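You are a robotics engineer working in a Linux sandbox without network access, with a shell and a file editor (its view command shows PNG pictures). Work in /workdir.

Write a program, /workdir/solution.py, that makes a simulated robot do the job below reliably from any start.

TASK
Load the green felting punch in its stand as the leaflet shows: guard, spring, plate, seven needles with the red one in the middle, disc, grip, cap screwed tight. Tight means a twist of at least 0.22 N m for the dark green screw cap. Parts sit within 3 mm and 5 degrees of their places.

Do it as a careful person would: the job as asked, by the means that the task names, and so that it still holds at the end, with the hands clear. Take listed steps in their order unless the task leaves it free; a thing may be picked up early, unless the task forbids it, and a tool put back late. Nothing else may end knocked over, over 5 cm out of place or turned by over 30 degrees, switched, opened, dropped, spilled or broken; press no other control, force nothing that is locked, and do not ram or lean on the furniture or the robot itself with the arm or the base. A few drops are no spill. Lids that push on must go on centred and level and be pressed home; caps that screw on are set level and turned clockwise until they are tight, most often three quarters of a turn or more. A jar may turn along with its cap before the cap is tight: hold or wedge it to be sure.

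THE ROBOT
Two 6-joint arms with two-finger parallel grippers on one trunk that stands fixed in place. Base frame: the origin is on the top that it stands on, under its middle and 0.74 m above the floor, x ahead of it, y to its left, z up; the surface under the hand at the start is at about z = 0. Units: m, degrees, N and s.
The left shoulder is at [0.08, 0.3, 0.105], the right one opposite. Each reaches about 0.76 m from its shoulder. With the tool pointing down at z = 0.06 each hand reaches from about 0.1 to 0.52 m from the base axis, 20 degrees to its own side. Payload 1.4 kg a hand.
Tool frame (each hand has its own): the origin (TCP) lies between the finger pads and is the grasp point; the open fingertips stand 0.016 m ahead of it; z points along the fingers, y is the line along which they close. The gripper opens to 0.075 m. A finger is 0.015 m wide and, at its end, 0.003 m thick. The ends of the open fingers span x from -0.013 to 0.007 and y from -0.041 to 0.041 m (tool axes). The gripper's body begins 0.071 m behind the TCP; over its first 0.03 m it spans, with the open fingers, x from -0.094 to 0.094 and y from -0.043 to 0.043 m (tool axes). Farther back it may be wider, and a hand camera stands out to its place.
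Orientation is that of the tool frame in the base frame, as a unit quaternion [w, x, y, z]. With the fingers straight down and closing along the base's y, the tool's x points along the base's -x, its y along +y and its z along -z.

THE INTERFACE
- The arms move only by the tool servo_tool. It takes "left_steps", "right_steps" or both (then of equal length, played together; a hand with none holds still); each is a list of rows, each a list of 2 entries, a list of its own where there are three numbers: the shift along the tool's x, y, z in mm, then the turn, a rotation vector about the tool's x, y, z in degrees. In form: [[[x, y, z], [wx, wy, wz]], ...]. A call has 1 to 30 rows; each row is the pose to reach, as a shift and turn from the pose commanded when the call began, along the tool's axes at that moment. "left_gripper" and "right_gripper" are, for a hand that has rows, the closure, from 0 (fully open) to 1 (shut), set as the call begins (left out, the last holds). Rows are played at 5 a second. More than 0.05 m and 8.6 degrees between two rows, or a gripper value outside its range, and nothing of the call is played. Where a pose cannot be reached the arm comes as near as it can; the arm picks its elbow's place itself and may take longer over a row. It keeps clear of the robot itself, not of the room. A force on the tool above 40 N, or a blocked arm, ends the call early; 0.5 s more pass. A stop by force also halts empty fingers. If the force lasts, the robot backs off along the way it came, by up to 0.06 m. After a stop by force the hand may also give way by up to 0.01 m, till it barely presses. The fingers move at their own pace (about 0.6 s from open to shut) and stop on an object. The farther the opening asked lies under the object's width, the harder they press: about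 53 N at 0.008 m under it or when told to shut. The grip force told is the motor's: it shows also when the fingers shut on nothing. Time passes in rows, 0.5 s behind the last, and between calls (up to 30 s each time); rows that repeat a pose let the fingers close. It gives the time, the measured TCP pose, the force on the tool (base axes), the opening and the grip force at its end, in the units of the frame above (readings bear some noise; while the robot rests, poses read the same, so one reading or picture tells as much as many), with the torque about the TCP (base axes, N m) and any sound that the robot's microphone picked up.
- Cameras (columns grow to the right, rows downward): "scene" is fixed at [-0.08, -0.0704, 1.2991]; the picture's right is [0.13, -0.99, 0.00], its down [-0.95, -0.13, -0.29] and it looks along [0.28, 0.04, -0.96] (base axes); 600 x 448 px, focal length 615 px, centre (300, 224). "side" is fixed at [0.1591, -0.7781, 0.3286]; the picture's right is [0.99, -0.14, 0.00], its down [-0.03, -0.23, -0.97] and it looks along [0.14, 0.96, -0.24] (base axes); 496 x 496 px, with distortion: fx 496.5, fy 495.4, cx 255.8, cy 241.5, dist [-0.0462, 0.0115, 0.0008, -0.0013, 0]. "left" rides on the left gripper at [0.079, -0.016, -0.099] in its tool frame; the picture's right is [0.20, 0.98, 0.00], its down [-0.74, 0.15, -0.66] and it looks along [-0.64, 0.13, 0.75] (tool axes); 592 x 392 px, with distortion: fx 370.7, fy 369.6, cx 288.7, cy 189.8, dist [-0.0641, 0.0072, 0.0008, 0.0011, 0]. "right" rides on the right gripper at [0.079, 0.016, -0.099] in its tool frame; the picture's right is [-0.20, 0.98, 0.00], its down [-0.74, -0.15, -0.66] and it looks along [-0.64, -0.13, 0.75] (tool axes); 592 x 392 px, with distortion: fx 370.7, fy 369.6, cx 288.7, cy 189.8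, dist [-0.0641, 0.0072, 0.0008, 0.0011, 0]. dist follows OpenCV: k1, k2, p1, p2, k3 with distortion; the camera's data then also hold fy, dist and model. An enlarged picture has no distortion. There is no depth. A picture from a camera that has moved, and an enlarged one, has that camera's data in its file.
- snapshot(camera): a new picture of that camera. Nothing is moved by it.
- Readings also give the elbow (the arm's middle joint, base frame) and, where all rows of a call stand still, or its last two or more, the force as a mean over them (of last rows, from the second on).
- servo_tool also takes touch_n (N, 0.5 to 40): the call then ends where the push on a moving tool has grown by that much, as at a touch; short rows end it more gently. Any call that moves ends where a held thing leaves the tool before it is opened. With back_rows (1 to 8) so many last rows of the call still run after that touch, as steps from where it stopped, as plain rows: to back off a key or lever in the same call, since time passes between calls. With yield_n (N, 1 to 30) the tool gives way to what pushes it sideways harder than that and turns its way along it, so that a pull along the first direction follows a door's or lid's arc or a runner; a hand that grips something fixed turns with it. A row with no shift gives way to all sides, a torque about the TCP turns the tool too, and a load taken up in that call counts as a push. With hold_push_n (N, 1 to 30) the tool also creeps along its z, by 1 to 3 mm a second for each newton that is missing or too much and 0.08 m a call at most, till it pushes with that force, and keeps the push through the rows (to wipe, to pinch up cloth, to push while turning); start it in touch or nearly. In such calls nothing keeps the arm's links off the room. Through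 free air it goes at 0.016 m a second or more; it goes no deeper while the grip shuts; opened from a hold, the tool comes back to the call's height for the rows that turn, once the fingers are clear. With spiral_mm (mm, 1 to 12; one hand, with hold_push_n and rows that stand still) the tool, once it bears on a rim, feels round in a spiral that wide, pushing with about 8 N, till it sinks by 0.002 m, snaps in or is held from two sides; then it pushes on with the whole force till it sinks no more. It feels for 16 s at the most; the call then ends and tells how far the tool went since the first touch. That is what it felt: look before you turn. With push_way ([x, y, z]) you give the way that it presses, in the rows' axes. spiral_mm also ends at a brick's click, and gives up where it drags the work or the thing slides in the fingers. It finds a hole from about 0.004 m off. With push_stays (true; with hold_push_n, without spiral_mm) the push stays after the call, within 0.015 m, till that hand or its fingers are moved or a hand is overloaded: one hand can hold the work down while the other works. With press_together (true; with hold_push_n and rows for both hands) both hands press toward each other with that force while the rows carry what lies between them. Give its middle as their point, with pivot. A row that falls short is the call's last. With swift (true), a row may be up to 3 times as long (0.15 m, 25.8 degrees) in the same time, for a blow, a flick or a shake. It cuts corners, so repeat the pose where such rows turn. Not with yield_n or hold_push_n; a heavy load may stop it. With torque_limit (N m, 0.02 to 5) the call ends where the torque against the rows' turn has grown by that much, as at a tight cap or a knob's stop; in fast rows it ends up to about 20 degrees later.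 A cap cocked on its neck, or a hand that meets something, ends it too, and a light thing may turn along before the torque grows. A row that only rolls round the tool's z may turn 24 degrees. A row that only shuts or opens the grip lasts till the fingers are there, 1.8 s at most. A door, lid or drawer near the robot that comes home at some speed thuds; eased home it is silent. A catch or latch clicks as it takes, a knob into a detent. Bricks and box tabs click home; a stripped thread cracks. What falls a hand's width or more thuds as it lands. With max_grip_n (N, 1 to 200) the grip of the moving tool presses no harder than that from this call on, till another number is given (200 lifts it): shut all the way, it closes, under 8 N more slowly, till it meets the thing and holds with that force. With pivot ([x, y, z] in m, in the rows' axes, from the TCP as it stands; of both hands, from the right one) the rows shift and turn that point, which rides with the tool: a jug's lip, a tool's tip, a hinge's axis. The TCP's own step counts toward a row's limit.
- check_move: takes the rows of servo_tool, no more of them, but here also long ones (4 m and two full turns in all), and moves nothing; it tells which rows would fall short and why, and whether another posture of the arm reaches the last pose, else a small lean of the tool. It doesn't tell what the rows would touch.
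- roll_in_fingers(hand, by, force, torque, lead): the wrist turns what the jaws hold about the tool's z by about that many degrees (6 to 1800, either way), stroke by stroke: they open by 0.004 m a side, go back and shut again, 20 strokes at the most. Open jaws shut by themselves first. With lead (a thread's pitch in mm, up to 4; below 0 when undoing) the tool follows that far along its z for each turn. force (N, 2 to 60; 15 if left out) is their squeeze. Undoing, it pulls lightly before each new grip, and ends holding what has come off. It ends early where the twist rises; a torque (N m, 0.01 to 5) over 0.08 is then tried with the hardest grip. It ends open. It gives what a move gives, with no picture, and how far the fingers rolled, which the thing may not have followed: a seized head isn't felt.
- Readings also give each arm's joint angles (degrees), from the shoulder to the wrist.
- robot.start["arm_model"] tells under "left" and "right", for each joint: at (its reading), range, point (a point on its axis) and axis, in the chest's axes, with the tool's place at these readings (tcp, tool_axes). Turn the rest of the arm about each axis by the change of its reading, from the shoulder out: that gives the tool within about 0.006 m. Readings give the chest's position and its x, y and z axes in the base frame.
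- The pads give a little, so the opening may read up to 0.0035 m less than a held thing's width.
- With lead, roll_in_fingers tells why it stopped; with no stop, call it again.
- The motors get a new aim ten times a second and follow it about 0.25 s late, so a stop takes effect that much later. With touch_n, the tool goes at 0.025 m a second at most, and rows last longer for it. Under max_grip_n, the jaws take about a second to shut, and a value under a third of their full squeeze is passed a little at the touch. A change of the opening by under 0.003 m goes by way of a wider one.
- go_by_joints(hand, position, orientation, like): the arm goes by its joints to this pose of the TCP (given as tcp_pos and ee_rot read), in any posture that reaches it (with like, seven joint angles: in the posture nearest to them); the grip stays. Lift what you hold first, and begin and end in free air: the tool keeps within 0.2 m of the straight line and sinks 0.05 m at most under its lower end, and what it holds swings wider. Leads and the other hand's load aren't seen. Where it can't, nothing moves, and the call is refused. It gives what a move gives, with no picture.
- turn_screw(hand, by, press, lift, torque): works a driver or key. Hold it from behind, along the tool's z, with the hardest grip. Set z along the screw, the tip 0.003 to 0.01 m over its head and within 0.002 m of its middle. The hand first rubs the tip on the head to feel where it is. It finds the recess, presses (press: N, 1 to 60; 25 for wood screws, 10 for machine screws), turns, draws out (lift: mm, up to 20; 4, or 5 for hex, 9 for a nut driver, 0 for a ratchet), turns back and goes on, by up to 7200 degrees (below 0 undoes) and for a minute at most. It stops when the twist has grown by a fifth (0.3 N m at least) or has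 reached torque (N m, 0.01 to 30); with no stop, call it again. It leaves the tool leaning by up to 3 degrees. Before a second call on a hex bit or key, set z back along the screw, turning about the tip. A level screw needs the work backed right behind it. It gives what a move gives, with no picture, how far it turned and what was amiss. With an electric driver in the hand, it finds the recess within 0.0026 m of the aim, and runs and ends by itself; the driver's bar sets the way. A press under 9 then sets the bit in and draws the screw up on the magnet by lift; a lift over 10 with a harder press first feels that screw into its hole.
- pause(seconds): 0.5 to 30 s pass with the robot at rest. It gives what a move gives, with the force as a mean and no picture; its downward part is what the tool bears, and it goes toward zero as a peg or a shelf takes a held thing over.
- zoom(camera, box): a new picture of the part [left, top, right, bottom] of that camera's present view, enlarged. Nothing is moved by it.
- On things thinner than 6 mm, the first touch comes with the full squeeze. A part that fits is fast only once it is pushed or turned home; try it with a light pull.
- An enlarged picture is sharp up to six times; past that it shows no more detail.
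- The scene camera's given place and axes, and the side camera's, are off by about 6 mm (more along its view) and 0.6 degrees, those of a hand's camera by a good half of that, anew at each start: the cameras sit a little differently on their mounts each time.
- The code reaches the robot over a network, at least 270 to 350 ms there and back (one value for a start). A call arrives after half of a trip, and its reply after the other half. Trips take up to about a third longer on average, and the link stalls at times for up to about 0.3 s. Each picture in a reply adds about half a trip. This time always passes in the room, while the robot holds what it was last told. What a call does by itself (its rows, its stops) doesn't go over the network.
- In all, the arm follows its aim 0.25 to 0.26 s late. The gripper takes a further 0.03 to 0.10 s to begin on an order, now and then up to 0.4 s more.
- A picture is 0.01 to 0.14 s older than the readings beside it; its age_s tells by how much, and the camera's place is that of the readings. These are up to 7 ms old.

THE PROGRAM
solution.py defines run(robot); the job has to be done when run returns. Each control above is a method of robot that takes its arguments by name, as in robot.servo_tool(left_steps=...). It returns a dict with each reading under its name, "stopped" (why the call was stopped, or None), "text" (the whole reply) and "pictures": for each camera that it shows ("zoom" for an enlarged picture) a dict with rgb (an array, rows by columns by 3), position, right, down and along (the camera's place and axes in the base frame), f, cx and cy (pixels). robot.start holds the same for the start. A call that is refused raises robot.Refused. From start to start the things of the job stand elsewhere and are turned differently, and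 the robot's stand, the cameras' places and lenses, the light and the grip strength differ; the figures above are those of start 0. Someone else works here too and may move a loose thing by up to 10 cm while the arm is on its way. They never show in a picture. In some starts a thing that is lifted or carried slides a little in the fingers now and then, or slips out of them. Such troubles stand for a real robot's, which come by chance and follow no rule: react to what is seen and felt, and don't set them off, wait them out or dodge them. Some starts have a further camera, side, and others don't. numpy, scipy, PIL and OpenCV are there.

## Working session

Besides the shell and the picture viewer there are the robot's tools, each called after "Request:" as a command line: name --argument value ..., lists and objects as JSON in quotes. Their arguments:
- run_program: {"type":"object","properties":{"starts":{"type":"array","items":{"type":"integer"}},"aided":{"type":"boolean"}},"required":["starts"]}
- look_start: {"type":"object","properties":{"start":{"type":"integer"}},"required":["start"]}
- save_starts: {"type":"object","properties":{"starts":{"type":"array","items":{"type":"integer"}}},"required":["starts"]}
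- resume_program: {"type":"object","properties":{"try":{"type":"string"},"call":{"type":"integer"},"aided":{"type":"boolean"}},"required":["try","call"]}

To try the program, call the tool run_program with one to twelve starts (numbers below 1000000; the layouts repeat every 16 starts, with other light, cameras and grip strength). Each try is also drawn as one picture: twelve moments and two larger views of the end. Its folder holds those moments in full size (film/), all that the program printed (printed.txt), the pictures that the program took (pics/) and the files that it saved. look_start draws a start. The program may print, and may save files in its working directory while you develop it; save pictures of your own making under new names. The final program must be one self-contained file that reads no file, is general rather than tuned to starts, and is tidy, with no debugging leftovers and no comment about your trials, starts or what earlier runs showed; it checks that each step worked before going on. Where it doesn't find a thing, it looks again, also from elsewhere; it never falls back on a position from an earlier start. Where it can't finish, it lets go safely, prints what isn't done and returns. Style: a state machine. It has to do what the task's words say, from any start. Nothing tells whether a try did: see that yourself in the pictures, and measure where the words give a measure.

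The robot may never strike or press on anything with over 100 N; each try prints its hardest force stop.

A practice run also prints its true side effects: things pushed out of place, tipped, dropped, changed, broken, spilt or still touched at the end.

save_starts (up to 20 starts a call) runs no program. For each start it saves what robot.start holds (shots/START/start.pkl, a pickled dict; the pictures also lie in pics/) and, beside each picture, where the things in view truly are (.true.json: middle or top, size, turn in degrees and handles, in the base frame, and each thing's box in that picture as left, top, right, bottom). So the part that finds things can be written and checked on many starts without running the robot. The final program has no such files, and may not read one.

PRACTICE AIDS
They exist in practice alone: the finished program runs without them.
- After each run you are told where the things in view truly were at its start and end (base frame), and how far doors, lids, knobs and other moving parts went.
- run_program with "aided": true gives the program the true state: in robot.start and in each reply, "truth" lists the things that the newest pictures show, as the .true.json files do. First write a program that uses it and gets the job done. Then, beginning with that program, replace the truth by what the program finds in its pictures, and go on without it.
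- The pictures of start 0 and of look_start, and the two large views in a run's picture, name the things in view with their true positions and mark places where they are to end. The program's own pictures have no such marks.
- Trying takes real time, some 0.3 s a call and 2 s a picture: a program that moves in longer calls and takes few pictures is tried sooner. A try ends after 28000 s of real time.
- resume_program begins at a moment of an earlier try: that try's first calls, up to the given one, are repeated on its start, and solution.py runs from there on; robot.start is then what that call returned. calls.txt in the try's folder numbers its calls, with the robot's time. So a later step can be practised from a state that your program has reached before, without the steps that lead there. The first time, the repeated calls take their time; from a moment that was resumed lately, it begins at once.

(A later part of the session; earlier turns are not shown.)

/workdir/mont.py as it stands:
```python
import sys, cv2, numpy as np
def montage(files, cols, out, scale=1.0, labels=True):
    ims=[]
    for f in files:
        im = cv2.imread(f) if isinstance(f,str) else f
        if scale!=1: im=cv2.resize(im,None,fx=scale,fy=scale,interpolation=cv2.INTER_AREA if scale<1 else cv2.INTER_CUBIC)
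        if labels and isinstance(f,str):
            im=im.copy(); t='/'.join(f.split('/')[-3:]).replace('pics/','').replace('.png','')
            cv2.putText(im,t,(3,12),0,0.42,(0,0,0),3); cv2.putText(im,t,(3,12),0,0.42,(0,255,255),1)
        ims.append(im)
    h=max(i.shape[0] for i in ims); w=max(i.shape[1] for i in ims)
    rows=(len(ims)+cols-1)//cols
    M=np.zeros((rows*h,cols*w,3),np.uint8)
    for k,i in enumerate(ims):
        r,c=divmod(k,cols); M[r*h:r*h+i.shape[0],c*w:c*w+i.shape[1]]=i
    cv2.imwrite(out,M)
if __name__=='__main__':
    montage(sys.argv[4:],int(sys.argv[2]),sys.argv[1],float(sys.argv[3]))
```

```bash
cd /workdir; R=$(ls -d runs/* | tail -1); cat $R/printed.txt; ls $R/pics
```

```text
/workdir/runs/003_start0 True 2
[[0, 0, 0], [0, 0, 0]] 1 -> 0.9 [0.3978, 0.2943, 0.1102] [-0.005, -0.002, 1.0, -0.006] [0.5, 25.1, 0.0, 77.3, 78.1, 89.3, 0.7] [0.0, 0.1, 1.1] 0.0751 None [] 1.0
time: 0.9
left_tcp_pos: [0.3978, 0.2943, 0.1102]
left_ee_rot: [-0.005, -0.002, 1.0, -0.006]
left_wrist_force: [0.0, 0.1, 1.1]
left_mean force: [-0.35, -0.32, 0.4]
left_moment: [0.0, 0.0, 0.01]
left_gripper_width: 0.0751
left_grasp_force: 0.0
left_joint angles: [0.5, 25.1, 0.0, 77.3, 78.1, 89.3, 0.7]
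left_elbow: [0.1921, 0.2989, 0.3441]
right_tcp_pos: [0.3983, -0.294, 0.1216]
right_ee_rot: [-0.011, 0.003, 1.0, 0.006]
right_wrist_force: [0.8, 0.6, 0.3]
right_mean force: [0.15, 0.35, 0.12]
right_moment: [0.0, -0.03, 0.01]
right_gripper_width: 0.0751
right_grasp_force: 0.0
right_joint angles: [0.5, 26.0, 0.0, 73.5, 81.7, 89.2, 0.8]
right_elbow: [0.196, -0.299, 0.3421]
left joints allow a turn about the tool's z of: [120.0, -120.0]
chest position: [0.0001, 0.0001, 0.1051]
chest axes: [[1.0, 0.0, 0.0], [0.0, 1.0, 0.0], [0.0, 0.0, 1.0]]
['stopped', 'text', 'time', 'left_tcp_pos', 'left_ee_rot', 'left_wrist_force', 'left_mean force', 'left_moment', 'left_gripper_width', 'left_grasp_force', 'left_joint angles', 'left_elbow', 'right_tcp_pos', 'right_ee_rot', 'right_wrist_force', 'right_mean force', 'right_moment', 'right_gripper_width', 'right_grasp_force', 'right_joint angles', 'right_elbow', "left joints allow a turn about the tool's z of", 'chest position', 'chest axes', 'pictures']
[[0, 0, -80], [0, 0, 0]] 2 -> 2.3 [0.3989, 0.295, 0.1539] [0.006, -0.003, 1.0, -0.006] [0.5, 25.4, 0.0, 66.6, 87.3, 89.3, 0.7] [-5.9, -1.3, -2.2] 0.0751 None [] 1.27
[[0, 0, 0], [0, 0, 0]] 1 -> 3.4 [0.3987, 0.2951, 0.154] [0.005, -0.003, 1.0, -0.006] [0.4, 25.4, 0.0, 66.6, 87.4, 89.3, 0.7] [-5.5, -0.1, -2.0] 0.0751 None [] 0.9
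[[80, 0, 0], [0, 0, 0]] 2 -> 4.6 [0.3157, 0.2956, 0.1546] [-0.013, -0.003, 1.0, -0.006] [0.4, 7.7, 0.0, 89.9, 83.9, 89.3, 0.7] [3.1, -0.4, 3.8] 0.0751 None [] 1.26
[[0, 0, 0], [0, 0, 0]] 1 -> 5.7 [0.3185, 0.2955, 0.1528] [-0.008, -0.003, 1.0, -0.006] [0.4, 7.7, 0.0, 90.2, 83.0, 89.3, 0.7] [4.8, -0.6, 2.2] 0.0751 None [] 1.14
[[-1, 0, 0], [0, 0, 0]] 1 -> 6.8 [0.3184, 0.2954, 0.1527] [-0.008, -0.002, 1.0, -0.006] [0.4, 7.7, 0.0, 90.3, 83.0, 89.3, 0.7] [1.7, 1.0, 1.2] 0.0751 None [] 1.73
[[-1, 0, 0], [0, 0, 0]] 1 -> 7.9 [0.3185, 0.2955, 0.1527] [-0.008, -0.002, 1.0, -0.006] [0.4, 7.7, 0.0, 90.3, 83.0, 89.3, 0.7] [0.0, -0.2, 1.1] 0.0751 None [] 0.82
[[-1, 0, 0], [0, 0, 0]] 1 -> 9.0 [0.3185, 0.2955, 0.1526] [-0.008, -0.003, 1.0, -0.006] [0.4, 7.7, 0.0, 90.3, 83.0, 89.3, 0.7] [-1.5, -0.6, -0.1] 0.0751 None [] 1.04
[[-1, 0, 0], [0, 0, 0]] 1 -> 10.0 [0.3185, 0.2952, 0.1526] [-0.008, -0.002, 1.0, -0.006] [0.5, 7.7, 0.0, 90.2, 83.0, 89.3, 0.7] [-3.7, 1.4, -2.1] 0.0751 None [] 0.91
[[-1, 0, 0], [0, 0, 0]] 1 -> 11.1 [0.3186, 0.2952, 0.1526] [-0.008, -0.002, 1.0, -0.006] [0.5, 7.7, 0.0, 90.2, 83.0, 89.3, 0.7] [-4.6, -0.1, -2.6] 0.0751 None [] 1.11
[[-1, 0, 0], [0, 0, 0]] 1 -> 12.2 [0.3187, 0.2952, 0.1526] [-0.008, -0.002, 1.0, -0.006] [0.5, 7.7, 0.0, 90.2, 83.0, 89.3, 0.7] [-4.6, 0.9, -2.2] 0.0751 None [] 1.33
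[[-1, 0, 0], [0, 0, 0]] 1 -> 13.3 [0.3198, 0.2952, 0.1523] [-0.009, -0.002, 1.0, -0.006] [0.5, 8.1, 0.0, 89.9, 83.0, 89.3, 0.7] [-5.2, 0.7, -3.9] 0.0751 None [] 0.81
[[-1, 0, 0], [0, 0, 0]] 1 -> 14.3 [0.3201, 0.2951, 0.1521] [-0.009, -0.002, 1.0, -0.006] [0.5, 8.2, 0.0, 89.9, 82.9, 89.3, 0.7] [-5.9, 0.7, -3.4] 0.0751 None [] 0.83
[[-1, 0, 0], [0, 0, 0]] 1 -> 15.4 [0.3213, 0.2951, 0.1516] [-0.01, -0.002, 1.0, -0.006] [0.5, 8.4, 0.0, 89.7, 82.9, 89.3, 0.7] [-5.2, 0.1, -2.7] 0.0751 None [] 1.12
[[-1, 0, 0], [0, 0, 0]] 1 -> 16.4 [0.3233, 0.2953, 0.1524] [-0.007, -0.002, 1.0, -0.006] [0.5, 8.7, 0.0, 89.2, 83.0, 89.3, 0.7] [-5.8, 0.0, -3.3] 0.0751 None [] 1.07
[[0, -1, 0], [0, 0, 0]] 1 -> 17.5 [0.3234, 0.2952, 0.1524] [-0.007, -0.002, 1.0, -0.006] [0.5, 8.7, 0.0, 89.1, 82.9, 89.3, 0.7] [-6.2, -0.4, -3.1] 0.0751 None [] 1.75
[[0, -1, 0], [0, 0, 0]] 1 -> 18.6 [0.3234, 0.2946, 0.1521] [-0.008, -0.001, 1.0, -0.006] [0.6, 8.8, 0.0, 89.1, 82.9, 89.3, 0.7] [-7.3, 0.3, -2.5] 0.0751 None [] 0.92
[[0, -1, 0], [0, 0, 0]] 1 -> 19.7 [0.3235, 0.2942, 0.1521] [-0.007, -0.001, 1.0, -0.006] [0.7, 8.8, 0.0, 89.1, 82.9, 89.3, 0.8] [-4.0, 1.7, -2.5] 0.0751 None [] 1.04
[[0, -1, 0], [0, 0, 0]] 1 -> 20.8 [0.3238, 0.2938, 0.1523] [-0.007, -0.001, 1.0, -0.006] [0.7, 8.8, 0.0, 89.1, 82.9, 89.3, 0.9] [-4.9, 0.8, -3.0] 0.0751 None [] 1.11
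[[0, -1, 0], [0, 0, 0]] 1 -> 21.9 [0.3237, 0.2923, 0.1524] [-0.007, -0.001, 1.0, -0.006] [1.0, 8.8, 0.0, 89.1, 82.9, 89.3, 1.1] [-4.6, 1.4, -2.4] 0.0751 None [] 1.16
[[0, -1, 0], [0, 0, 0]] 1 -> 23.0 [0.3237, 0.292, 0.1524] [-0.007, -0.001, 1.0, -0.006] [1.1, 8.8, 0.0, 89.1, 82.9, 89.3, 1.2] [-4.5, 0.6, -1.5] 0.0751 None [] 1.6
[[0, -1, 0], [0, 0, 0]] 1 -> 24.1 [0.3238, 0.2901, 0.1521] [-0.007, -0.001, 1.0, -0.006] [1.4, 8.8, 0.0, 89.1, 82.9, 89.3, 1.5] [-4.6, 1.3, -2.5] 0.0751 None [] 1.19
[[0, -1, 0], [0, 0, 0]] 1 -> 25.2 [0.3238, 0.2897, 0.1521] [-0.007, -0.001, 1.0, -0.006] [1.5, 8.8, 0.0, 89.0, 82.9, 89.3, 1.6] [-5.3, 1.4, -1.5] 0.0751 None [] 1.12
[[0, -1, 0], [0, 0, 0]] 1 -> 26.3 [0.3241, 0.2891, 0.1521] [-0.007, -0.001, 1.0, -0.006] [1.6, 8.8, 0.0, 89.0, 82.9, 89.3, 1.7] [-4.4, 1.9, -2.7] 0.0751 None [] 1.1
[[0, -1, 0], [0, 0, 0]] 1 -> 27.4 [0.3239, 0.2873, 0.1525] [-0.007, 0.0, 1.0, -0.006] [1.9, 8.8, 0.0, 89.0, 82.9, 89.3, 2.0] [-6.1, 1.0, -3.5] 0.0751 None [] 1.21
[[0, 0, 1], [0, 0, 0]] 1 -> 28.5 [0.324, 0.287, 0.1525] [-0.006, -0.001, 1.0, -0.006] [2.0, 8.8, 0.0, 89.0, 82.9, 89.3, 2.1] [-2.9, 1.2, -2.0] 0.0751 None [] 1.51
[[0, 0, 1], [0, 0, 0]] 1 -> 29.6 [0.3244, 0.287, 0.1525] [-0.005, -0.001, 1.0, -0.006] [2.0, 8.8, 0.0, 89.0, 82.8, 89.3, 2.1] [-2.9, 1.5, -0.8] 0.0751 None [] 1.65
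[[0, 0, 1], [0, 0, 0]] 1 -> 30.6 [0.3257, 0.2872, 0.1519] [-0.004, -0.001, 1.0, -0.006] [2.0, 8.8, 0.0, 89.0, 82.6, 89.3, 2.1] [-1.4, 0.9, 0.0] 0.0751 None [] 1.48
[[0, 0, 1], [0, 0, 0]] 1 -> 31.7 [0.326, 0.2872, 0.1518] [-0.003, -0.001, 1.0, -0.006] [2.0, 8.8, 0.0, 89.0, 82.5, 89.3, 2.1] [-2.1, 1.3, 0.1] 0.0751 None [] 1.62
[[0, 0, 1], [0, 0, 0]] 1 -> 32.8 [0.3271, 0.2869, 0.1516] [-0.001, -0.001, 1.0, -0.006] [2.0, 8.8, 0.0, 89.0, 82.2, 89.3, 2.1] [-0.4, 0.4, 1.3] 0.0751 None [] 1.71
[[0, 0, 1], [0, 0, 0]] 1 -> 34.0 [0.3281, 0.2867, 0.1513] [0.002, -0.001, 1.0, -0.006] [2.0, 8.8, 0.0, 89.0, 81.9, 89.3, 2.1] [-0.8, 0.7, 2.8] 0.0751 None [] 2.35
[[0, 0, 1], [0, 0, 0]] 1 -> 35.0 [0.328, 0.2867, 0.1501] [0.001, -0.001, 1.0, -0.006] [2.0, 8.9, 0.0, 89.3, 81.7, 89.3, 2.1] [-0.1, 0.9, 2.3] 0.0751 None [] 1.74
[[0, 0, 1], [0, 0, 0]] 1 -> 36.1 [0.328, 0.2869, 0.1491] [0.001, -0.001, 1.0, -0.006] [2.0, 8.9, 0.0, 89.6, 81.5, 89.3, 2.1] [-0.5, 1.1, 2.3] 0.0751 None [] 1.64
[[0, 0, 1], [0, 0, 0]] 1 -> 37.2 [0.3283, 0.2869, 0.149] [0.001, -0.001, 1.0, -0.006] [2.0, 8.9, 0.0, 89.6, 81.4, 89.3, 2.1] [0.3, 0.9, 1.9] 0.0751 None [] 1.63
[[0, 0, 1], [0, 0, 0]] 1 -> 38.3 [0.3283, 0.2869, 0.1476] [0.001, -0.001, 1.0, -0.006] [2.0, 8.9, 0.0, 89.9, 81.1, 89.3, 2.1] [0.1, -0.3, 1.8] 0.0751 None [] 1.48
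[[0, 0, 1], [0, 0, 0]] 1 -> 39.4 [0.3285, 0.2868, 0.146] [0.001, -0.001, 1.0, -0.006] [2.0, 8.9, 0.0, 90.2, 80.8, 89.3, 2.1] [0.0, 0.8, 2.4] 0.0751 None [] 2.0
[[0, 0, 1], [0, 0, 0]] 1 -> 40.6 [0.3288, 0.2868, 0.1455] [0.002, -0.001, 1.0, -0.006] [2.0, 8.9, 0.0, 90.3, 80.6, 89.3, 2.1] [1.0, 0.0, 3.0] 0.0751 None [] 1.79
{'stopped': None, 'text': 'left hand would fall short: row 1 (row 1: joint 4 at its end (1 is at the shoulder); short by 0.451 m and 0.0 degrees; no clear posture reaches the last pose from here)', 'left hand would fall short': 'row 1 (row 1: joint 4 at its end (1 is at the shoulder); short by 0.451 m and 0.0 degrees; no clear posture reaches the last pose from here)', 'pictures': {}} 0.7555272579193115
{'stopped': None, 'text': 'every row is in reach', 'every row is in reach': '', 'pictures': {}} 0.6176035404205322
taken ['stopped', 'text', 'taken', 'pictures'] 1.4841454029083252
0.94 times; it has an f, cx and cy of its own 2.123331069946289
{'position': array([0.2489, 0.2723, 0.2432]), 'right': array([-0.204 ,  0.9789, -0.0119]), 'down': array([0.7385, 0.1619, 0.6547]), 'along': array([ 0.6428,  0.1248, -0.7558]), 'f': 348.3, 'cx': 289.1, 'cy': 190.3, 'age_s': 0.1, 'rgb': (393, 592, 3)}
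[[0, 0, 0], [0, 0, 0]] 1 -> 43.9 [0.3288, 0.2866, 0.1443] [0.001, 0.0, 1.0, -0.007] [2.1, 8.9, 0.0, 90.6, 80.4, 89.3, 2.1] [0.4, 0.7, 2.0] 0.0 None [] 2.34
2.93 times; it has an f, cx and cy of its own 2.1775221824645996
Traceback (most recent call last):
  File "solution.py", line 26, in run
    t=time.time(); r=robot.go_by_joints(hand='left',position=[0.265,-0.04,0.14],orientation=[0,0.5,0.866,0]); print(r['text'],time.time()-t)
                     ~~~~~~~~~~~~~~~~~~^^^^^^^^^^^^^^^^^^^^^^^^^^^^^^^^^^^^^^^^^^^^^^^^^^^^^^^^^^^^^^^^^^^^^
Refused: it found no way there; nothing moved
000_left.json
000_left.png
000_right.json
000_right.png
000_scene.json
000_scene.png
000_side.json
000_side.png
047_left.json
047_left.png
048_zoom.json
048_zoom.png
051_zoom.json
051_zoom.png
```

```bash
cd /workdir; P=runs/003_start0/pics; python3 mont.py v/a.png 3 1 $P/047_left.png $P/048_zoom.png $P/051_zoom.png
cat > t2.py <<'EOF'
import pickle,numpy as np
from scipy.spatial.transform import Rotation as Ro
np.set_printoptions(precision=4,suppress=True,linewidth=150)
for st in (0,3,6):
  s=pickle.load(open(f'shots/{st}/start.pkl','rb'))
  for h in ('left','right'):
    m=s['arm_model'][h]; idx=[0,1,3,4,5,6]
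    at=np.radians(m['at'])[idx]; P=np.array(m['point'])[idx]+[0,0,0.105]; A=np.array(m['axis'])[idx]
    q=np.radians([0,0,90,0,90,0])
    R=np.eye(3);t=np.zeros(3); out=[]
    for i in range(6):
        out.append(np.r_[R@P[i]+t,R@A[i]])
        Ri=Ro.from_rotvec(A[i]/np.linalg.norm(A[i])*(q[i]-at[i])).as_matrix()
        t=t+R@(P[i]-Ri@P[i]); R=R@Ri
    if st==0 or h=='left': print(st,h);print(np.array(out)); print(R@(np.array(m['tcp'])+[0,0,.105])+t, (R@np.array(m['tool_axes']).T).T.ravel())
EOF
python3 t2.py
```

```text
0 left
[[ 0.06    0.3     0.0641  0.      0.     -1.    ]
 [ 0.08    0.3     0.105   0.      1.      0.    ]
 [ 0.08    0.2999  0.3691  0.      1.      0.    ]
 [ 0.325   0.3     0.4291  0.      1.      0.    ]
 [ 0.399   0.2999  0.4685 -0.     -0.      1.    ]
 [ 0.4343  0.3     0.4291 -1.     -0.     -0.    ]]
[0.5654 0.2999 0.385 ] [-0.     -0.0001 -1.      0.      1.     -0.0001  1.      0.      0.    ]
0 right
[[ 0.06   -0.3     0.0641  0.      0.      1.    ]
 [ 0.08   -0.3     0.105   0.0001  1.      0.    ]
 [ 0.0799 -0.3     0.3691  0.0001  1.      0.    ]
 [ 0.325  -0.3     0.429   0.0001  1.      0.    ]
 [ 0.399  -0.3     0.4684  0.     -0.     -1.    ]
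 [ 0.4342 -0.3     0.429   1.     -0.      0.    ]]
[ 0.5653 -0.3     0.3849] [-0.      0.0001 -1.     -0.      1.     -0.      1.     -0.      0.    ]
3 left
[[ 0.06    0.3     0.0641  0.      0.     -1.    ]
 [ 0.08    0.3     0.105   0.0001  1.      0.    ]
 [ 0.08    0.2999  0.369   0.0001  1.      0.    ]
 [ 0.325   0.3     0.429   0.0001  1.     -0.    ]
 [ 0.399   0.3     0.4686  0.0002  0.0001  1.    ]
 [ 0.4343  0.3     0.4291 -1.      0.      0.0001]]
[0.5654 0.3    0.385 ] [-0.0002  0.     -1.      0.0001  1.     -0.      1.     -0.     -0.0001]
6 left
[[ 0.06    0.3     0.0641  0.      0.     -1.    ]
 [ 0.08    0.3     0.105  -0.0001  1.      0.    ]
 [ 0.08    0.3     0.3691 -0.0001  1.      0.    ]
 [ 0.325   0.3     0.4291 -0.0001  1.     -0.    ]
 [ 0.399   0.3001  0.4686 -0.     -0.      1.    ]
 [ 0.4343  0.3     0.429  -1.     -0.0001 -0.0001]]
[0.5653 0.3001 0.3851] [ 0.     -0.     -1.     -0.      1.     -0.0001  1.      0.0001  0.0001]
```

View /workdir/v/a.png

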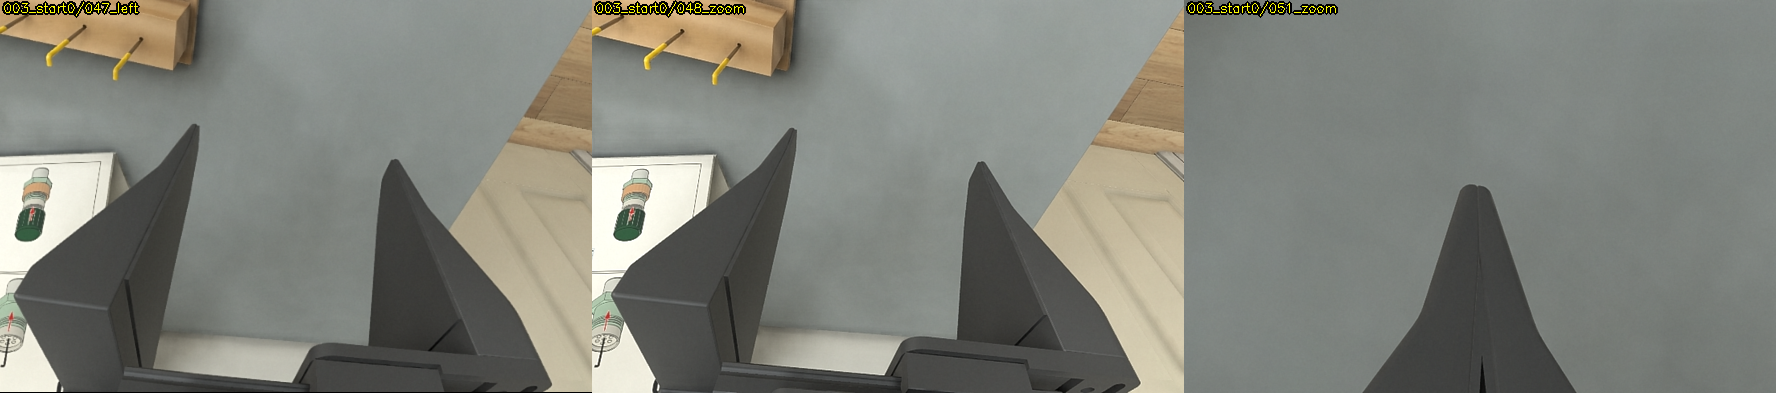

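```bash
cd /workdir; mkdir -p src; cat > src/kin.py <<'EOF'
import numpy as np
import cv2
from scipy.spatial.transform import Rotation
from scipy.optimize import least_squares
from scipy import ndimage

UP = np.array([0.0, 0.0, 1.0])


def unit(v):
    v = np.asarray(v, float)
    return v / np.linalg.norm(v, axis=-1, keepdims=True)


def rot(vector):
    return Rotation.from_rotvec(vector).as_matrix()


def rotvec(matrix):
    return Rotation.from_matrix(matrix).as_rotvec()


def pose(axes, origin):
    T = np.eye(4)
    T[:3, :3], T[:3, 3] = axes, origin
    return T


def inv(T):
    return pose(T[:3, :3].T, -T[:3, :3].T @ T[:3, 3])


def apply(T, points):
    return np.asarray(points, float) @ T[:3, :3].T + T[:3, 3]


class Kinematics:
    """Forward and inverse kinematics of one arm (mm, degrees), built from the arm model."""

    JOINTS = [0, 1, 3, 4, 5, 6]
    STRAIGHT = np.array([0.0, 0.0, 90.0, 0.0, 90.0, 0.0])

    def __init__(self, model, chest):
        self.range = np.array(model["range"])[self.JOINTS]
        self.zero = np.array(model["at"])[self.JOINTS]
        self.points = (np.array(model["point"])[self.JOINTS] + chest) * 1000
        self.axes = unit(np.array(model["axis"])[self.JOINTS])
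        axes = Rotation.from_matrix(np.array(model["tool_axes"]).T).as_matrix()
        self.tool = pose(axes, (np.array(model["tcp"]) + chest) * 1000)
        links = self.links(self.STRAIGHT)
        self.points = np.array([apply(T, p) for T, p in zip(links, self.points)])
        self.axes = np.round([T[:3, :3] @ a for T, a in zip(links, self.axes)])
        self.tool = links[-1] @ self.tool
        self.tool[:3, :3] = np.round(self.tool[:3, :3])
        self.zero = self.STRAIGHT
        self.base = self.points[0, :2].copy()
        self.points[:, 1] = self.tool[1, 3] = self.base[1]
        self.points[2, 0] = self.points[1, 0]
        self.points[5, 2] = self.points[4, 2] = self.points[3, 2]

    def links(self, q):
        T, out = np.eye(4), []
        turns = rot(self.axes * np.radians(np.asarray(q) - self.zero)[:, None])
        for R, p in zip(turns, self.points):
            T = T @ pose(R, p - R @ p)
            out.append(T)
        return out

    def forward(self, q):
        return self.links(q)[-1] @ self.tool

    def jacobian(self, q, point=None):
        """Motion of a point (mm) and turn of the tool (radians) per radian of each joint."""
        links = self.links(q)
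        point = (links[-1] @ self.tool)[:3, 3] if point is None else point
        axes = np.array([T[:3, :3] @ a for T, a in zip(links, self.axes)])
        points = np.array([apply(T, p) for T, p in zip(links, self.points)])
        return np.vstack([np.cross(axes, point - points).T, axes.T])

    def inverse(self, T):
        """Joint angles for a tool pose, or None beyond the arm's length."""
        shoulder, elbow, wrist, palm = self.points[1:5]
        whole = T @ inv(self.tool)
        centre = apply(whole, palm)
        swing = np.arctan2(centre[1] - self.base[1], centre[0] - self.base[0])
        R = rot(UP * -swing) @ whole[:3, :3]
        pitch = np.arctan2(-R[2, 0], R[0, 0])
        yaw = np.arcsin(np.clip(R[1, 0], -1, 1))
        roll = np.arctan2(-R[1, 2], R[1, 1])
        last = palm[0] - wrist[0]
        out = np.linalg.norm(centre[:2] - self.base) - (shoulder[0] - self.base[0]) - last * np.cos(pitch)
        rise = centre[2] - shoulder[2] + last * np.sin(pitch)
        upper, fore = np.linalg.norm(elbow - shoulder), np.linalg.norm(wrist - elbow)
        cosine = (out**2 + rise**2 - upper**2 - fore**2) / (2 * upper * fore)
        if abs(cosine) > 0.97:
            return None
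        bend = np.arccos(cosine)
        lean = np.arctan2(out, rise) - np.arctan2(fore * np.sin(bend), upper + fore * cosine)
        fold = bend - np.arctan2(wrist[0] - elbow[0], wrist[2] - elbow[2])
        angles = np.degrees([swing, lean, fold, pitch - lean - fold, yaw, roll])
        return self.zero + angles * self.axes.sum(axis=1)

    def margin(self, q):
        """Degrees left to the nearest joint stop."""
        return -99.0 if q is None else float(np.minimum(q - self.range[:, 0], self.range[:, 1] - q).min())


def hand_axes(heading, lean):
    """Tool axes with level jaws: the fingers lean from straight down toward a compass heading."""
    return rot(UP * np.radians(heading)) @ rot([0, np.pi - np.radians(lean), 0])
EOF
cat > t3.py <<'EOF'
import pickle,sys; sys.path.insert(0,'src')
from kin import *
np.set_printoptions(precision=2,suppress=True,linewidth=170)
s=pickle.load(open('shots/0/start.pkl','rb'))
for h in ('left','right'):
    K=Kinematics(s['arm_model'][h],np.array(s['chest position']))
    q=np.array([20,10,80,60,70,30.]); print(K.inverse(K.forward(q)), K.forward(np.array(s[h+'_joint angles'])[K.JOINTS])[:3,3], s[h+'_tcp_pos'])
print('max z for lean (rows) vs radius (cols), heading radial')
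rs=np.arange(100,660,40); print('   ',rs)
for roll in (0,45,90):
  print('heading off radial',roll)
  for lean in (-20,-10,0,10,20,30,45,60):
    row=[]
    for r in rs:
        zs=[z for z in range(0,400,5) if K.margin(K.inverse(pose(hand_axes(roll,lean),[60+r,-300,z])))>2]
        row.append(f'{min(zs)}-{max(zs)}' if zs else '-')
    print(lean,' '.join(f'{x:>7}' for x in row))
EOF
python3 t3.py
```

```text
[20. 10. 80. 60. 70. 30.] [398.1  294.58 110.26] [0.3977, 0.2945, 0.1102]
[20. 10. 80. 60. 70. 30.] [ 398.31 -294.3   121.77] [0.3982, -0.2943, 0.1216]
max z for lean (rows) vs radius (cols), heading radial
    [100 140 180 220 260 300 340 380 420 460 500 540 580 620]
heading off radial 0
-20   0-105   0-110   0-110   0-100    0-85    0-60    0-25       -       -       -       -       -       -       -
-10   0-120   0-130   0-135   0-135   0-125   0-110    0-90    0-55       -       -       -       -       -       -
0   0-140   0-155   0-165   0-170   0-165   0-160   0-145   0-120    0-85    0-25       -       -       -       -
10   0-155   0-180   0-195   0-205   0-210   0-205   0-195   0-175   0-150   0-110    0-35       -       -       -
20   0-180   0-210   0-230   0-245   0-250   0-250   0-245   0-230   0-210   0-180   0-125    0-45       -       -
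30   0-210   0-245   0-270   0-285   0-295   0-300   0-295   0-285   0-265   0-240   0-195   0-140    0-55       -
45  75-275   0-315   0-340   0-360   0-370   0-370   0-370   0-360   0-340   0-315   0-285   0-245   0-195   0-125
60       - 125-395  55-395  40-395  25-395   0-395   0-395   0-395   0-395   0-390   0-365   0-335   0-295   0-245
heading off radial 45
-20   0-110   0-115   0-120   0-115   0-110    0-90    0-65    0-30       -       -       -       -       -       -
-10   0-120   0-135   0-140   0-145   0-140   0-130   0-110    0-80    0-40       -       -       -       -       -
0   0-135   0-150   0-165   0-170   0-170   0-160   0-150   0-125    0-95    0-45       -       -       -       -
10   0-145   0-170   0-185   0-195   0-195   0-195   0-185   0-165   0-140   0-105    0-35       -       -       -
20   0-150   0-180   0-205   0-215   0-225   0-225   0-220   0-205   0-185   0-155   0-105     0-5       -       -
30   0-130   0-185   0-220   0-240   0-250   0-255   0-250   0-245   0-225   0-200   0-155    0-90       -       -
45    0-60   0-155   0-225   0-265   0-290   0-305   0-305   0-300   0-290   0-270   0-230   0-180   0-110       -
60       -    0-85   0-190   0-280   0-330   0-360   0-370   0-370   0-360   0-330   0-300   0-260   0-210   0-140
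heading off radial 90
-20   0-110   0-130   0-145   0-155   0-160   0-160   0-155   0-140   0-115    0-80    0-15       -       -       -
-10   0-115   0-135   0-155   0-165   0-170   0-165   0-160   0-145   0-120    0-85    0-25       -       -       -
0   0-115   0-140   0-155   0-165   0-170   0-165   0-160   0-145   0-120    0-85    0-30       -       -       -
10   0-110   0-135   0-150   0-160   0-165   0-165   0-155   0-140   0-120    0-85    0-30       -       -       -
20    0-90   0-120   0-140   0-155   0-160   0-155   0-150   0-135   0-110    0-80    0-25       -       -       -
30       -   0-100   0-125   0-140   0-145   0-145   0-140   0-125   0-105    0-70    0-10       -       -       -
45       -       -       -       -   0-110   0-115   0-110    0-95    0-75    0-40       -       -       -       -
60       -       -       -       -       -       -       -       -       -       -       -       -       -       -
```

```bash
cd /workdir; mkdir -p exp; cat > exp/base.py <<'EOF'
import pickle, time
LOG=[]
class Rig:
    def __init__(s, robot):
        s.r=robot; s.last=robot.start
        s.K={h:Kinematics(robot.start['arm_model'][h],np.array([0,0,0.105])) for h in ('left','right')}
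        s.qc={h:s.q(h) for h in s.K}
    def q(s,h): return np.array(s.last[h+'_joint angles'])[Kinematics.JOINTS]
    def rows(s,h,qs):
        T0=inv(s.K[h].forward(s.qc[h])); out=[]
        for q in qs:
            D=T0@s.K[h].forward(q); out.append([D[:3,3].tolist(),np.degrees(rotvec(D[:3,:3])).tolist()])
        return out
    def nsteps(s,h,q):
        K=s.K[h]
        for n in range(1,31):
            Ts=[K.forward(s.qc[h]+(q-s.qc[h])*i/n) for i in range(n+1)]
            if all(np.linalg.norm(a[:3,3]-b[:3,3])<45 and np.degrees(np.linalg.norm(rotvec(a[:3,:3].T@b[:3,:3])))<8 for a,b in zip(Ts,Ts[1:])): return n
    def play(s,paths,tag='',**k):
        t=time.time()
        r=s.r.servo_tool(**{h+'_steps':s.rows(h,p) for h,p in paths.items()},**k)
        for h,p in paths.items(): s.qc[h]=np.array(p[-1])
        s.last=r
        LOG.append(dict(kind='move',tag=tag,paths=paths,qc=dict(s.qc),r={k:v for k,v in r.items() if k!='pictures'},real=time.time()-t))
        extra=[l for l in r['text'].split('\n') if not l.startswith(('left_','right_','chest','time','left joints','right joints'))]
        if r['stopped'] or extra: print('!!',r['stopped'],extra)
        return r
    def go(s,goals,hold=0,**k):
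        goals={h:(s.K[h].inverse(g) if np.shape(g)==(4,4) else g) for h,g in goals.items()}
        for h,g in list(goals.items()):
            if s.K[h].margin(g)<1: print('unreachable',h,g); del goals[h]
        if not goals: return None
        n=max(s.nsteps(h,g) for h,g in goals.items())
        return s.play({h:[s.qc[h]+(g-s.qc[h])*min(1,i/n) for i in range(1,n+1+hold)] for h,g in goals.items()},**k)
    def cam_pose(s,h):
        return s.K[h].forward(s.q(h))@s.mount[h]
    def zoom(s,cam,box,tag=''):
        t=time.time()
        r=s.r.zoom(camera=cam,box=[int(b) for b in box])
        LOG.append(dict(kind='pic',cam=cam,tag=tag,box=box,pic=r['pictures']['zoom'],truth=r.get('truth'),last={k:v for k,v in s.last.items() if k!='pictures'},real=time.time()-t))
        return r
    def zoom_at(s,cam,p,rad,tag=''):
        c=s.r.start['pictures'][cam]
        T=pose(np.array([c['right'],c['down'],c['along']]).T,np.array(c['position'])*1000)
        if cam in s.K:
            T0=s.K[cam].forward(np.array(s.r.start[cam+'_joint angles'])[Kinematics.JOINTS])
            T=s.K[cam].forward(s.q(cam))@inv(T0)@T
        x=apply(inv(T),p); H,W=c['rgb'].shape[:2]
        u=c['cx']+c['f']*x[0]/x[2]; v=c['cy']+c['f']*x[1]/x[2]; hh=min(H/2,c['f']*rad/x[2]); hw=hh*W/H
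        u=np.clip(u,hw,W-hw); v=np.clip(v,hh,H-hh)
        return s.zoom(cam,[u-hw,v-hh,u+hw,v+hh],tag)
    def heading(s,h,p): d=np.array(p[:2])-s.K[h].base; return np.degrees(np.arctan2(d[1],d[0]))
def run(robot):
    np.set_printoptions(precision=2,suppress=True,linewidth=170)
    t=time.time(); print('wall',time.strftime('%H:%M:%S'))
    try: main(Rig(robot),robot)
    finally:
        pickle.dump(LOG,open('log.pkl','wb')); print('real',time.time()-t)
EOF
cat > exp/e2.py <<'EOF'
def main(g,robot):
    B=np.array([265,-80,92.])
    home={h:g.K[h].inverse(pose(hand_axes(s*10,30),[300,s*340,250])) for h,s in (('left',1),('right',-1))}
    g.go(home)
    rng=np.random.default_rng(0)
    for h in ('left','right'):
        hd=g.heading(h,B)
        for off,lean,d in [(0,30,[0,0,90]),(0,30,[0,0,40]),(0,15,[0,0,40]),(0,45,[0,0,50]),(35,25,[0,0,45]),(-35,25,[0,0,45]),(0,30,[0,0,40])]:
            if g.go({h:pose(hand_axes(hd+off,lean),B+d)},hold=1):
                g.zoom_at(h,B-[0,0,30],70,f'barrel {off} {lean} {d}')
        g.zoom_at('scene',B+[0,0,30],70,'tips'); g.zoom_at('side',B+[0,0,30],90,'tips')
        g.go({h:pose(hand_axes(hd,30),B+[0,0,130])})
        g.go({h:home[h]})
    # friction: steps per joint
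    for k in range(25):
        amp=[1.0,0.5,0.25,0.25,0.15][k%5]
        if k%5==0: sg=rng.choice([-1,1],6)
        g.go({h:g.qc[h]+sg*amp*np.array([1,1.5,1.5,1,1,1]) for h in home},tag='fric')
EOF
cat > mk.sh <<'EOF'
#!/bin/bash
cat src/kin.py exp/base.py "$@" > solution.py
EOF
chmod +x mk.sh; ./mk.sh exp/e2.py
```

```text
(no output)
```

Request:
run_program --starts '[0,5]' --aided true

```text
start 0: the program ran to its end; ended at 80 s after 62 calls; force stops 0; side effects: none; picture: runs/004_start0/film.png
truly, at the start (base frame, m): clear guard tube middle [0.395, 0.05, 0.018], turned -106.0 degrees; guard spring middle [0.127, 0.062, 0.012], turned -66.0 degrees; white needle plate middle [0.171, 0.214, 0.013], turned -75.0 degrees; red topped needle middle [0.318, 0.086, 0.047], turned -4.0 degrees; yellow topped needle middle [0.316, 0.056, 0.047], turned -4.0 degrees; yellow topped needle middle [0.313, 0.026, 0.047], turned -4.0 degrees; yellow topped needle middle [0.327, 0.206, 0.047], turned -4.0 degrees; yellow topped needle middle [0.32, 0.116, 0.047], turned -4.0 degrees; black pressure disc middle [0.386, -0.07, 0.007], turned 136.0 degrees; orange grip ring middle [0.265, -0.167, 0.01], turned -101.0 degrees; dark green screw cap middle [0.318, -0.26, 0.022], turned -25.0 degrees; folded teal t-shirt middle [0.293, -0.424, 0.03], turned -89.0 degrees; folded teal t-shirt middle [0.299, -0.419, 0.01], turned -91.0 degrees; beech needle rack middle [0.318, 0.116, 0.023], turned -94.0 degrees; mended teal t-shirt middle [0.549, -0.417, 0.033], its own corners (two of the hem, then the upper outer ends) [[0.451, -0.443, 0.002], [0.542, -0.455, 0.002], [0.622, -0.484, 0.003], [0.508, -0.348, 0.003]], the middle of its top edge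 [0.651, -0.383, 0.009], 22% lying open; green punch barrel middle [0.265, -0.08, 0.07], turned -90.0 degrees
truly, at the end (base frame, m): clear guard tube middle [0.395, 0.05, 0.018], turned -106.0 degrees; guard spring middle [0.127, 0.062, 0.012], turned -66.0 degrees; white needle plate middle [0.171, 0.214, 0.013], turned -75.0 degrees; red topped needle middle [0.318, 0.086, 0.047], turned -4.0 degrees; yellow topped needle middle [0.316, 0.056, 0.047], turned -4.0 degrees; yellow topped needle middle [0.313, 0.026, 0.047], turned -4.0 degrees; yellow topped needle middle [0.327, 0.206, 0.047], turned -4.0 degrees; yellow topped needle middle [0.325, 0.176, 0.047], turned -4.0 degrees; yellow topped needle middle [0.322, 0.146, 0.047], turned -4.0 degrees; yellow topped needle middle [0.32, 0.116, 0.047], turned -4.0 degrees; black pressure disc middle [0.386, -0.07, 0.007], turned 136.0 degrees; orange grip ring middle [0.265, -0.167, 0.01], turned -101.0 degrees; dark green screw cap middle [0.318, -0.26, 0.022], turned -25.0 degrees; folded teal t-shirt middle [0.293, -0.424, 0.03], turned -89.0 degrees; folded teal t-shirt middle [0.299, -0.419, 0.01], turned -91.0 degrees; beech needle rack middle [0.318, 0.116, 0.023], turned -94.0 degrees
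wall 22:16:11
real 107.15280270576477

start 5: the program ran to its end; ended at 80 s after 62 calls; force stops 0; side effects: none; picture: runs/004_start5/film.png
truly, at the start (base frame, m): clear guard tube middle [0.396, -0.073, 0.018], turned 10.0 degrees; guard spring middle [0.232, 0.099, 0.012], turned -87.0 degrees; white needle plate middle [0.228, 0.226, 0.013], turned 178.0 degrees; yellow topped needle middle [0.358, 0.024, 0.047], turned 4.0 degrees; yellow topped needle middle [0.361, -0.006, 0.047], turned 4.0 degrees; yellow topped needle middle [0.347, 0.174, 0.047], turned 4.0 degrees; yellow topped needle middle [0.349, 0.144, 0.047], turned 4.0 degrees; yellow topped needle middle [0.351, 0.114, 0.047], turned 4.0 degrees; black pressure disc middle [0.25, -0.192, 0.007], turned -113.0 degrees; orange grip ring middle [0.173, -0.169, 0.01], turned -146.0 degrees; dark green screw cap middle [0.099, -0.081, 0.022], turned 102.0 degrees; folded teal t-shirt middle [0.293, -0.424, 0.03], turned -89.0 degrees; folded teal t-shirt middle [0.299, -0.419, 0.01], turned -91.0 degrees; mended teal t-shirt middle [0.549, -0.417, 0.033], its own corners (two of the hem, then the upper outer ends) [[0.451, -0.443, 0.002], [0.542, -0.455, 0.002], [0.622, -0.484, 0.003], [0.508, -0.348, 0.003]], the middle of its top edge [0.651, -0.383, 0.009], 22% lying open; beech needle rack middle [0.352, 0.084, 0.023], turned -86.0 degrees; green punch barrel middle [0.265, -0.08, 0.07], turned -90.0 degrees
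truly, at the end (base frame, m): clear guard tube middle [0.396, -0.073, 0.018], turned 10.0 degrees; guard spring middle [0.232, 0.099, 0.012], turned -87.0 degrees; white needle plate middle [0.228, 0.226, 0.013], turned 178.0 degrees; yellow topped needle middle [0.358, 0.024, 0.047], turned 4.0 degrees; yellow topped needle middle [0.361, -0.006, 0.047], turned 4.0 degrees; yellow topped needle middle [0.347, 0.174, 0.047], turned 4.0 degrees; yellow topped needle middle [0.349, 0.144, 0.047], turned 4.0 degrees; yellow topped needle middle [0.351, 0.114, 0.047], turned 4.0 degrees; yellow topped needle middle [0.354, 0.084, 0.047], turned 4.0 degrees; black pressure disc middle [0.25, -0.192, 0.007], turned -113.0 degrees; orange grip ring middle [0.173, -0.169, 0.01], turned -146.0 degrees; dark green screw cap middle [0.099, -0.081, 0.022], turned 102.0 degrees; folded teal t-shirt middle [0.293, -0.424, 0.03], turned -89.0 degrees; folded teal t-shirt middle [0.299, -0.419, 0.01], turned -91.0 degrees; green punch barrel middle [0.265, -0.08, 0.07], turned -90.0 degrees; mended teal t-shirt middle [0.549, -0.417, 0.033], its own corners (two of the hem, then the upper outer ends) [[0.451, -0.443, 0.002], [0.542, -0.455, 0.002], [0.622, -0.484, 0.003], [0.508, -0.348, 0.003]], the middle of its top edge [0.651, -0.383, 0.009], 22% lying open
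wall 22:16:14
real 102.40828275680542
```

```bash
cd /workdir; ls runs
```

```text
002_start0
003_start0
004_start0
004_start5
```

```bash
cd /workdir; python3 mont.py v/a.png 3 1 $(ls runs/004_start0/pics/*zoom.png | head -9)
cat > t4.py <<'EOF'
import pickle,sys; sys.path.insert(0,'src')
from kin import *
np.set_printoptions(precision=2,suppress=True,linewidth=170)
s=pickle.load(open('shots/0/start.pkl','rb'))
L=pickle.load(open('runs/004_start0/log.pkl','rb'))
h='left'; K=Kinematics(s['arm_model'][h],np.array([0,0,.105]))
pq=None
for e in L:
    if e['kind']!='move' or h not in e['paths']: continue
    r=e['r']; q=np.array(r[h+'_joint angles'])[K.JOINTS]; J=K.jacobian(q); J[:3]/=1000
    tau=J.T@np.r_[r[h+'_wrist_force'],r[h+'_moment']]
    print(np.round(e['qc'][h]-pq,1) if pq is not None else '', e['qc'][h]-q, tau, np.round(K.forward(q)[:3,3]-np.array(r[h+'_tcp_pos'])*1000,1)); pq=e['qc'][h]
EOF
python3 t4.py
```

```text
 [-0.64  0.03  1.1  -1.03  0.33 -0.03] [ 0.39 -0.97 -1.46 -0.44 -0.28  0.05] [-0.2 -0.3  0. ]
[ 71.   35.9 -19.7 -16.2  -0.3  -0.6] [ 0.05  0.84 -1.01 -0.84  0.4  -0.5 ] [-0.    0.99  2.03  1.55 -0.05  0.03] [-0.   0.2 -0.7]
[  0.   -1.5  13.4 -11.9   0.   -0. ] [-0.05 -0.52  0.4  -1.18  0.3  -0.5 ] [ 0.22 -0.27 -1.41 -1.12 -0.14  0.09] [ 0.1  0.1 -0.1]
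[ -0.   16.2 -26.5  25.3   0.   -0. ] [-0.05  0.86 -0.88  1.12  0.3  -0.3 ] [ 0.07  1.1   2.63  2.21 -0.06  0.11] [ 0.2  0.1 -0. ]
[  0.  -28.5  45.6 -47.1   0.    0. ] [-0.05 -1.33  0.89 -1.66  0.3  -0.7 ] [ 0.14 -0.5  -1.64 -1.04 -0.09  0.08] [-0.2 -0.4 -0.1]
[  2.5  20.2 -33.   37.5  14.9  34.8] [ 0.51  1.02 -0.9   0.96  1.09  0.87] [-0.99  1.03  2.54  1.96  0.3  -0.32] [ 0.5 -0.1  0.4]
[ -4.9   0.    0.    0.  -29.8 -69.5] [-0.2   0.92 -0.6   0.46 -0.59 -0.87] [ 0.48  0.77  2.19  1.78 -0.09  0.23] [-0.6 -0.1 -0.1]
[  2.5  -7.8  13.9 -15.7  14.9  34.8] [ 0.35 -1.62  0.8  -1.08  0.7   0.8 ] [-0.46 -0.67 -2.13 -1.59  0.14 -0.09] [ 0.1 -0.3 -0.3]
[  0.    5.  -27.9  22.9   0.   -0. ] [ 0.45  1.28 -0.89  2.81  0.6   0.4 ] [-0.36  0.67  2.33  2.19  0.08 -0.05] [ 0.1  0.1 -0.7]
[-71.  -39.4  34.2   5.3   0.3   0.6] [-0.14 -0.67  1.1   0.47 -0.17  0.47] [ 0.42 -0.53 -1.42 -0.98 -0.27  0.06] [-0.2 -0.1 -0.4]
[ 1.   1.5  1.5 -1.  -1.  -1. ] [ 0.16  0.43  0.9  -0.53 -0.97 -0.63] [-0.45 -0.48 -0.84 -0.29  0.34 -0.04] [-0.2 -0.2 -0. ]
[ 0.5  0.8  0.8 -0.5 -0.5 -0.5] [ 0.16  0.68  0.45 -0.83 -0.87 -0.63] [-0.27 -0.46 -0.66 -0.11  0.2   0.04] [-0.3  0.3 -0.3]
[ 0.2  0.4  0.4 -0.2 -0.2 -0.3] [ 0.31  0.45  0.83 -0.98 -0.72 -0.58] [-0.5  -0.24 -0.46 -0.06  0.33  0.  ] [-0.  -0.1  0.2]
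[ 0.2  0.4  0.4 -0.2 -0.2 -0.2] [ 0.26  0.73  0.5  -0.73 -0.67 -0.73] [-0.39 -0.56 -0.48  0.15  0.29 -0.02] [-0.  -0.1 -0.3]
[ 0.2  0.2  0.2 -0.2 -0.2 -0.1] [ 0.41  0.55  0.73 -0.78 -0.52 -0.58] [-0.32 -0.65 -0.94 -0.21  0.25 -0.04] [-0.1 -0.   0.1]
[-1.  -1.5 -1.5  1.   1.   1. ] [-0.29 -0.85 -0.67  0.22  0.28  0.32] [ 0.03  0.62  0.53 -0.07 -0.04 -0.03] [-0.1  0.2  0.2]
[-0.5 -0.8 -0.8  0.5  0.5  0.5] [-0.59 -0.9  -0.62  0.42  0.38  0.32] [ 0.32  0.9   0.99 -0.02 -0.21 -0.03] [ 0.2 -0.1 -0.1]
[-0.2 -0.4 -0.4  0.2  0.2  0.2] [-0.74 -0.87 -0.7   0.47  0.23  0.37] [ 0.47  0.64  0.97  0.27 -0.33 -0.03] [-0.  0. -0.]
[-0.2 -0.4 -0.4  0.2  0.2  0.2] [-0.19 -0.75 -0.87  0.62  0.58  0.62] [ 0.15  1.07  1.11 -0.01 -0.07 -0.05] [ 0.1 -0.1 -0.3]
[-0.2 -0.2 -0.2  0.2  0.2  0.2] [-0.44 -0.97 -0.5   0.47  0.23  0.27] [ 0.01  0.4   0.73  0.23 -0.05 -0.05] [0.1 0.  0. ]
[1.  1.5 1.5 1.  1.  1. ] [0.26 0.53 0.9  0.87 0.63 0.57] [-0.4  -0.41 -0.43 -0.12  0.24 -0.13] [-0.2 -0.2 -0.1]
[0.5 0.8 0.8 0.5 0.5 0.5] [0.36 0.48 0.75 0.57 0.63 0.67] [-0.27 -0.33 -0.39 -0.13  0.18 -0.14] [-0.1  0.2 -0.4]
[0.2 0.4 0.4 0.2 0.2 0.2] [0.41 0.65 0.73 0.72 0.68 0.72] [-0.37 -0.48 -0.69 -0.28  0.22 -0.12] [ 0.3 -0.2  0.1]
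[0.2 0.4 0.4 0.2 0.2 0.2] [0.36 0.53 0.8  0.57 0.63 0.57] [-0.37 -0.38 -0.76 -0.38  0.25 -0.14] [-0.2 -0.2 -0.1]
[0.2 0.2 0.2 0.2 0.2 0.1] [0.41 0.45 0.93 0.52 0.58 0.52] [-0.31 -0.68 -0.87 -0.22  0.22 -0.12] [-0.2  0.1 -0.3]
[ 1.   1.5 -1.5  1.   1.  -1. ] [ 0.31  0.35 -0.57  0.72  0.78 -0.48] [-0.43  0.14  1.08  0.75  0.2  -0.02] [-0.  -0.2 -0.4]
[ 0.5  0.8 -0.8  0.5  0.5 -0.5] [ 0.61  0.5  -0.92  0.72  0.88 -0.58] [-0.32  0.73  1.94  1.02  0.07  0.02] [-0.4  0.1  0.1]
[ 0.2  0.4 -0.4  0.2  0.2 -0.2] [ 0.26  0.48 -0.8   0.57  0.63 -0.53] [-0.38  0.8   1.91  0.88  0.11  0.04] [-0.1 -0.2 -0.2]
[ 0.2  0.4 -0.4  0.2  0.2 -0.2] [ 0.31  0.75 -0.97  0.72  0.58 -0.48] [-0.62  0.51  1.8   1.07  0.28 -0.02] [-0.   0.   0.4]
[ 0.2  0.2 -0.2  0.2  0.2 -0.2] [ 0.46  0.88 -1.1   0.87  0.73 -0.63] [-0.27  0.58  1.75  0.95  0.06  0.  ] [ 0.2 -0.   0.4]
[-1.   1.5  1.5 -1.   1.   1. ] [-0.24  0.38  0.4  -0.23  0.83  0.27] [ 0.08 -0.22 -0.03  0.2  -0.1  -0.03] [ 0.2 -0.4 -0.3]
[-0.5  0.8  0.8 -0.5  0.5  0.5] [-0.44  0.63  0.75 -0.73  0.63  0.37] [ 0.39 -0.33 -0.45  0.01 -0.31  0.03] [-0.   0.1  0.1]
[-0.2  0.4  0.4 -0.2  0.2  0.2] [-0.29  0.7   0.73 -0.78  0.78  0.52] [ 0.31 -0.6  -0.47  0.25 -0.17 -0.05] [0.1 0.  0.1]
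[-0.2  0.4  0.4 -0.2  0.2  0.2] [-0.44  0.68  0.7  -0.93  0.53  0.47] [-0.04 -0.46 -0.34  0.22  0.04 -0.09] [-0.4  0.1 -0.5]
[-0.2  0.2  0.2 -0.2  0.2  0.1] [-0.39  0.5   0.93 -0.88  0.58  0.42] [ 0.45 -0.47 -0.4   0.22 -0.28 -0.02] [0.3 0.1 0.1]
```

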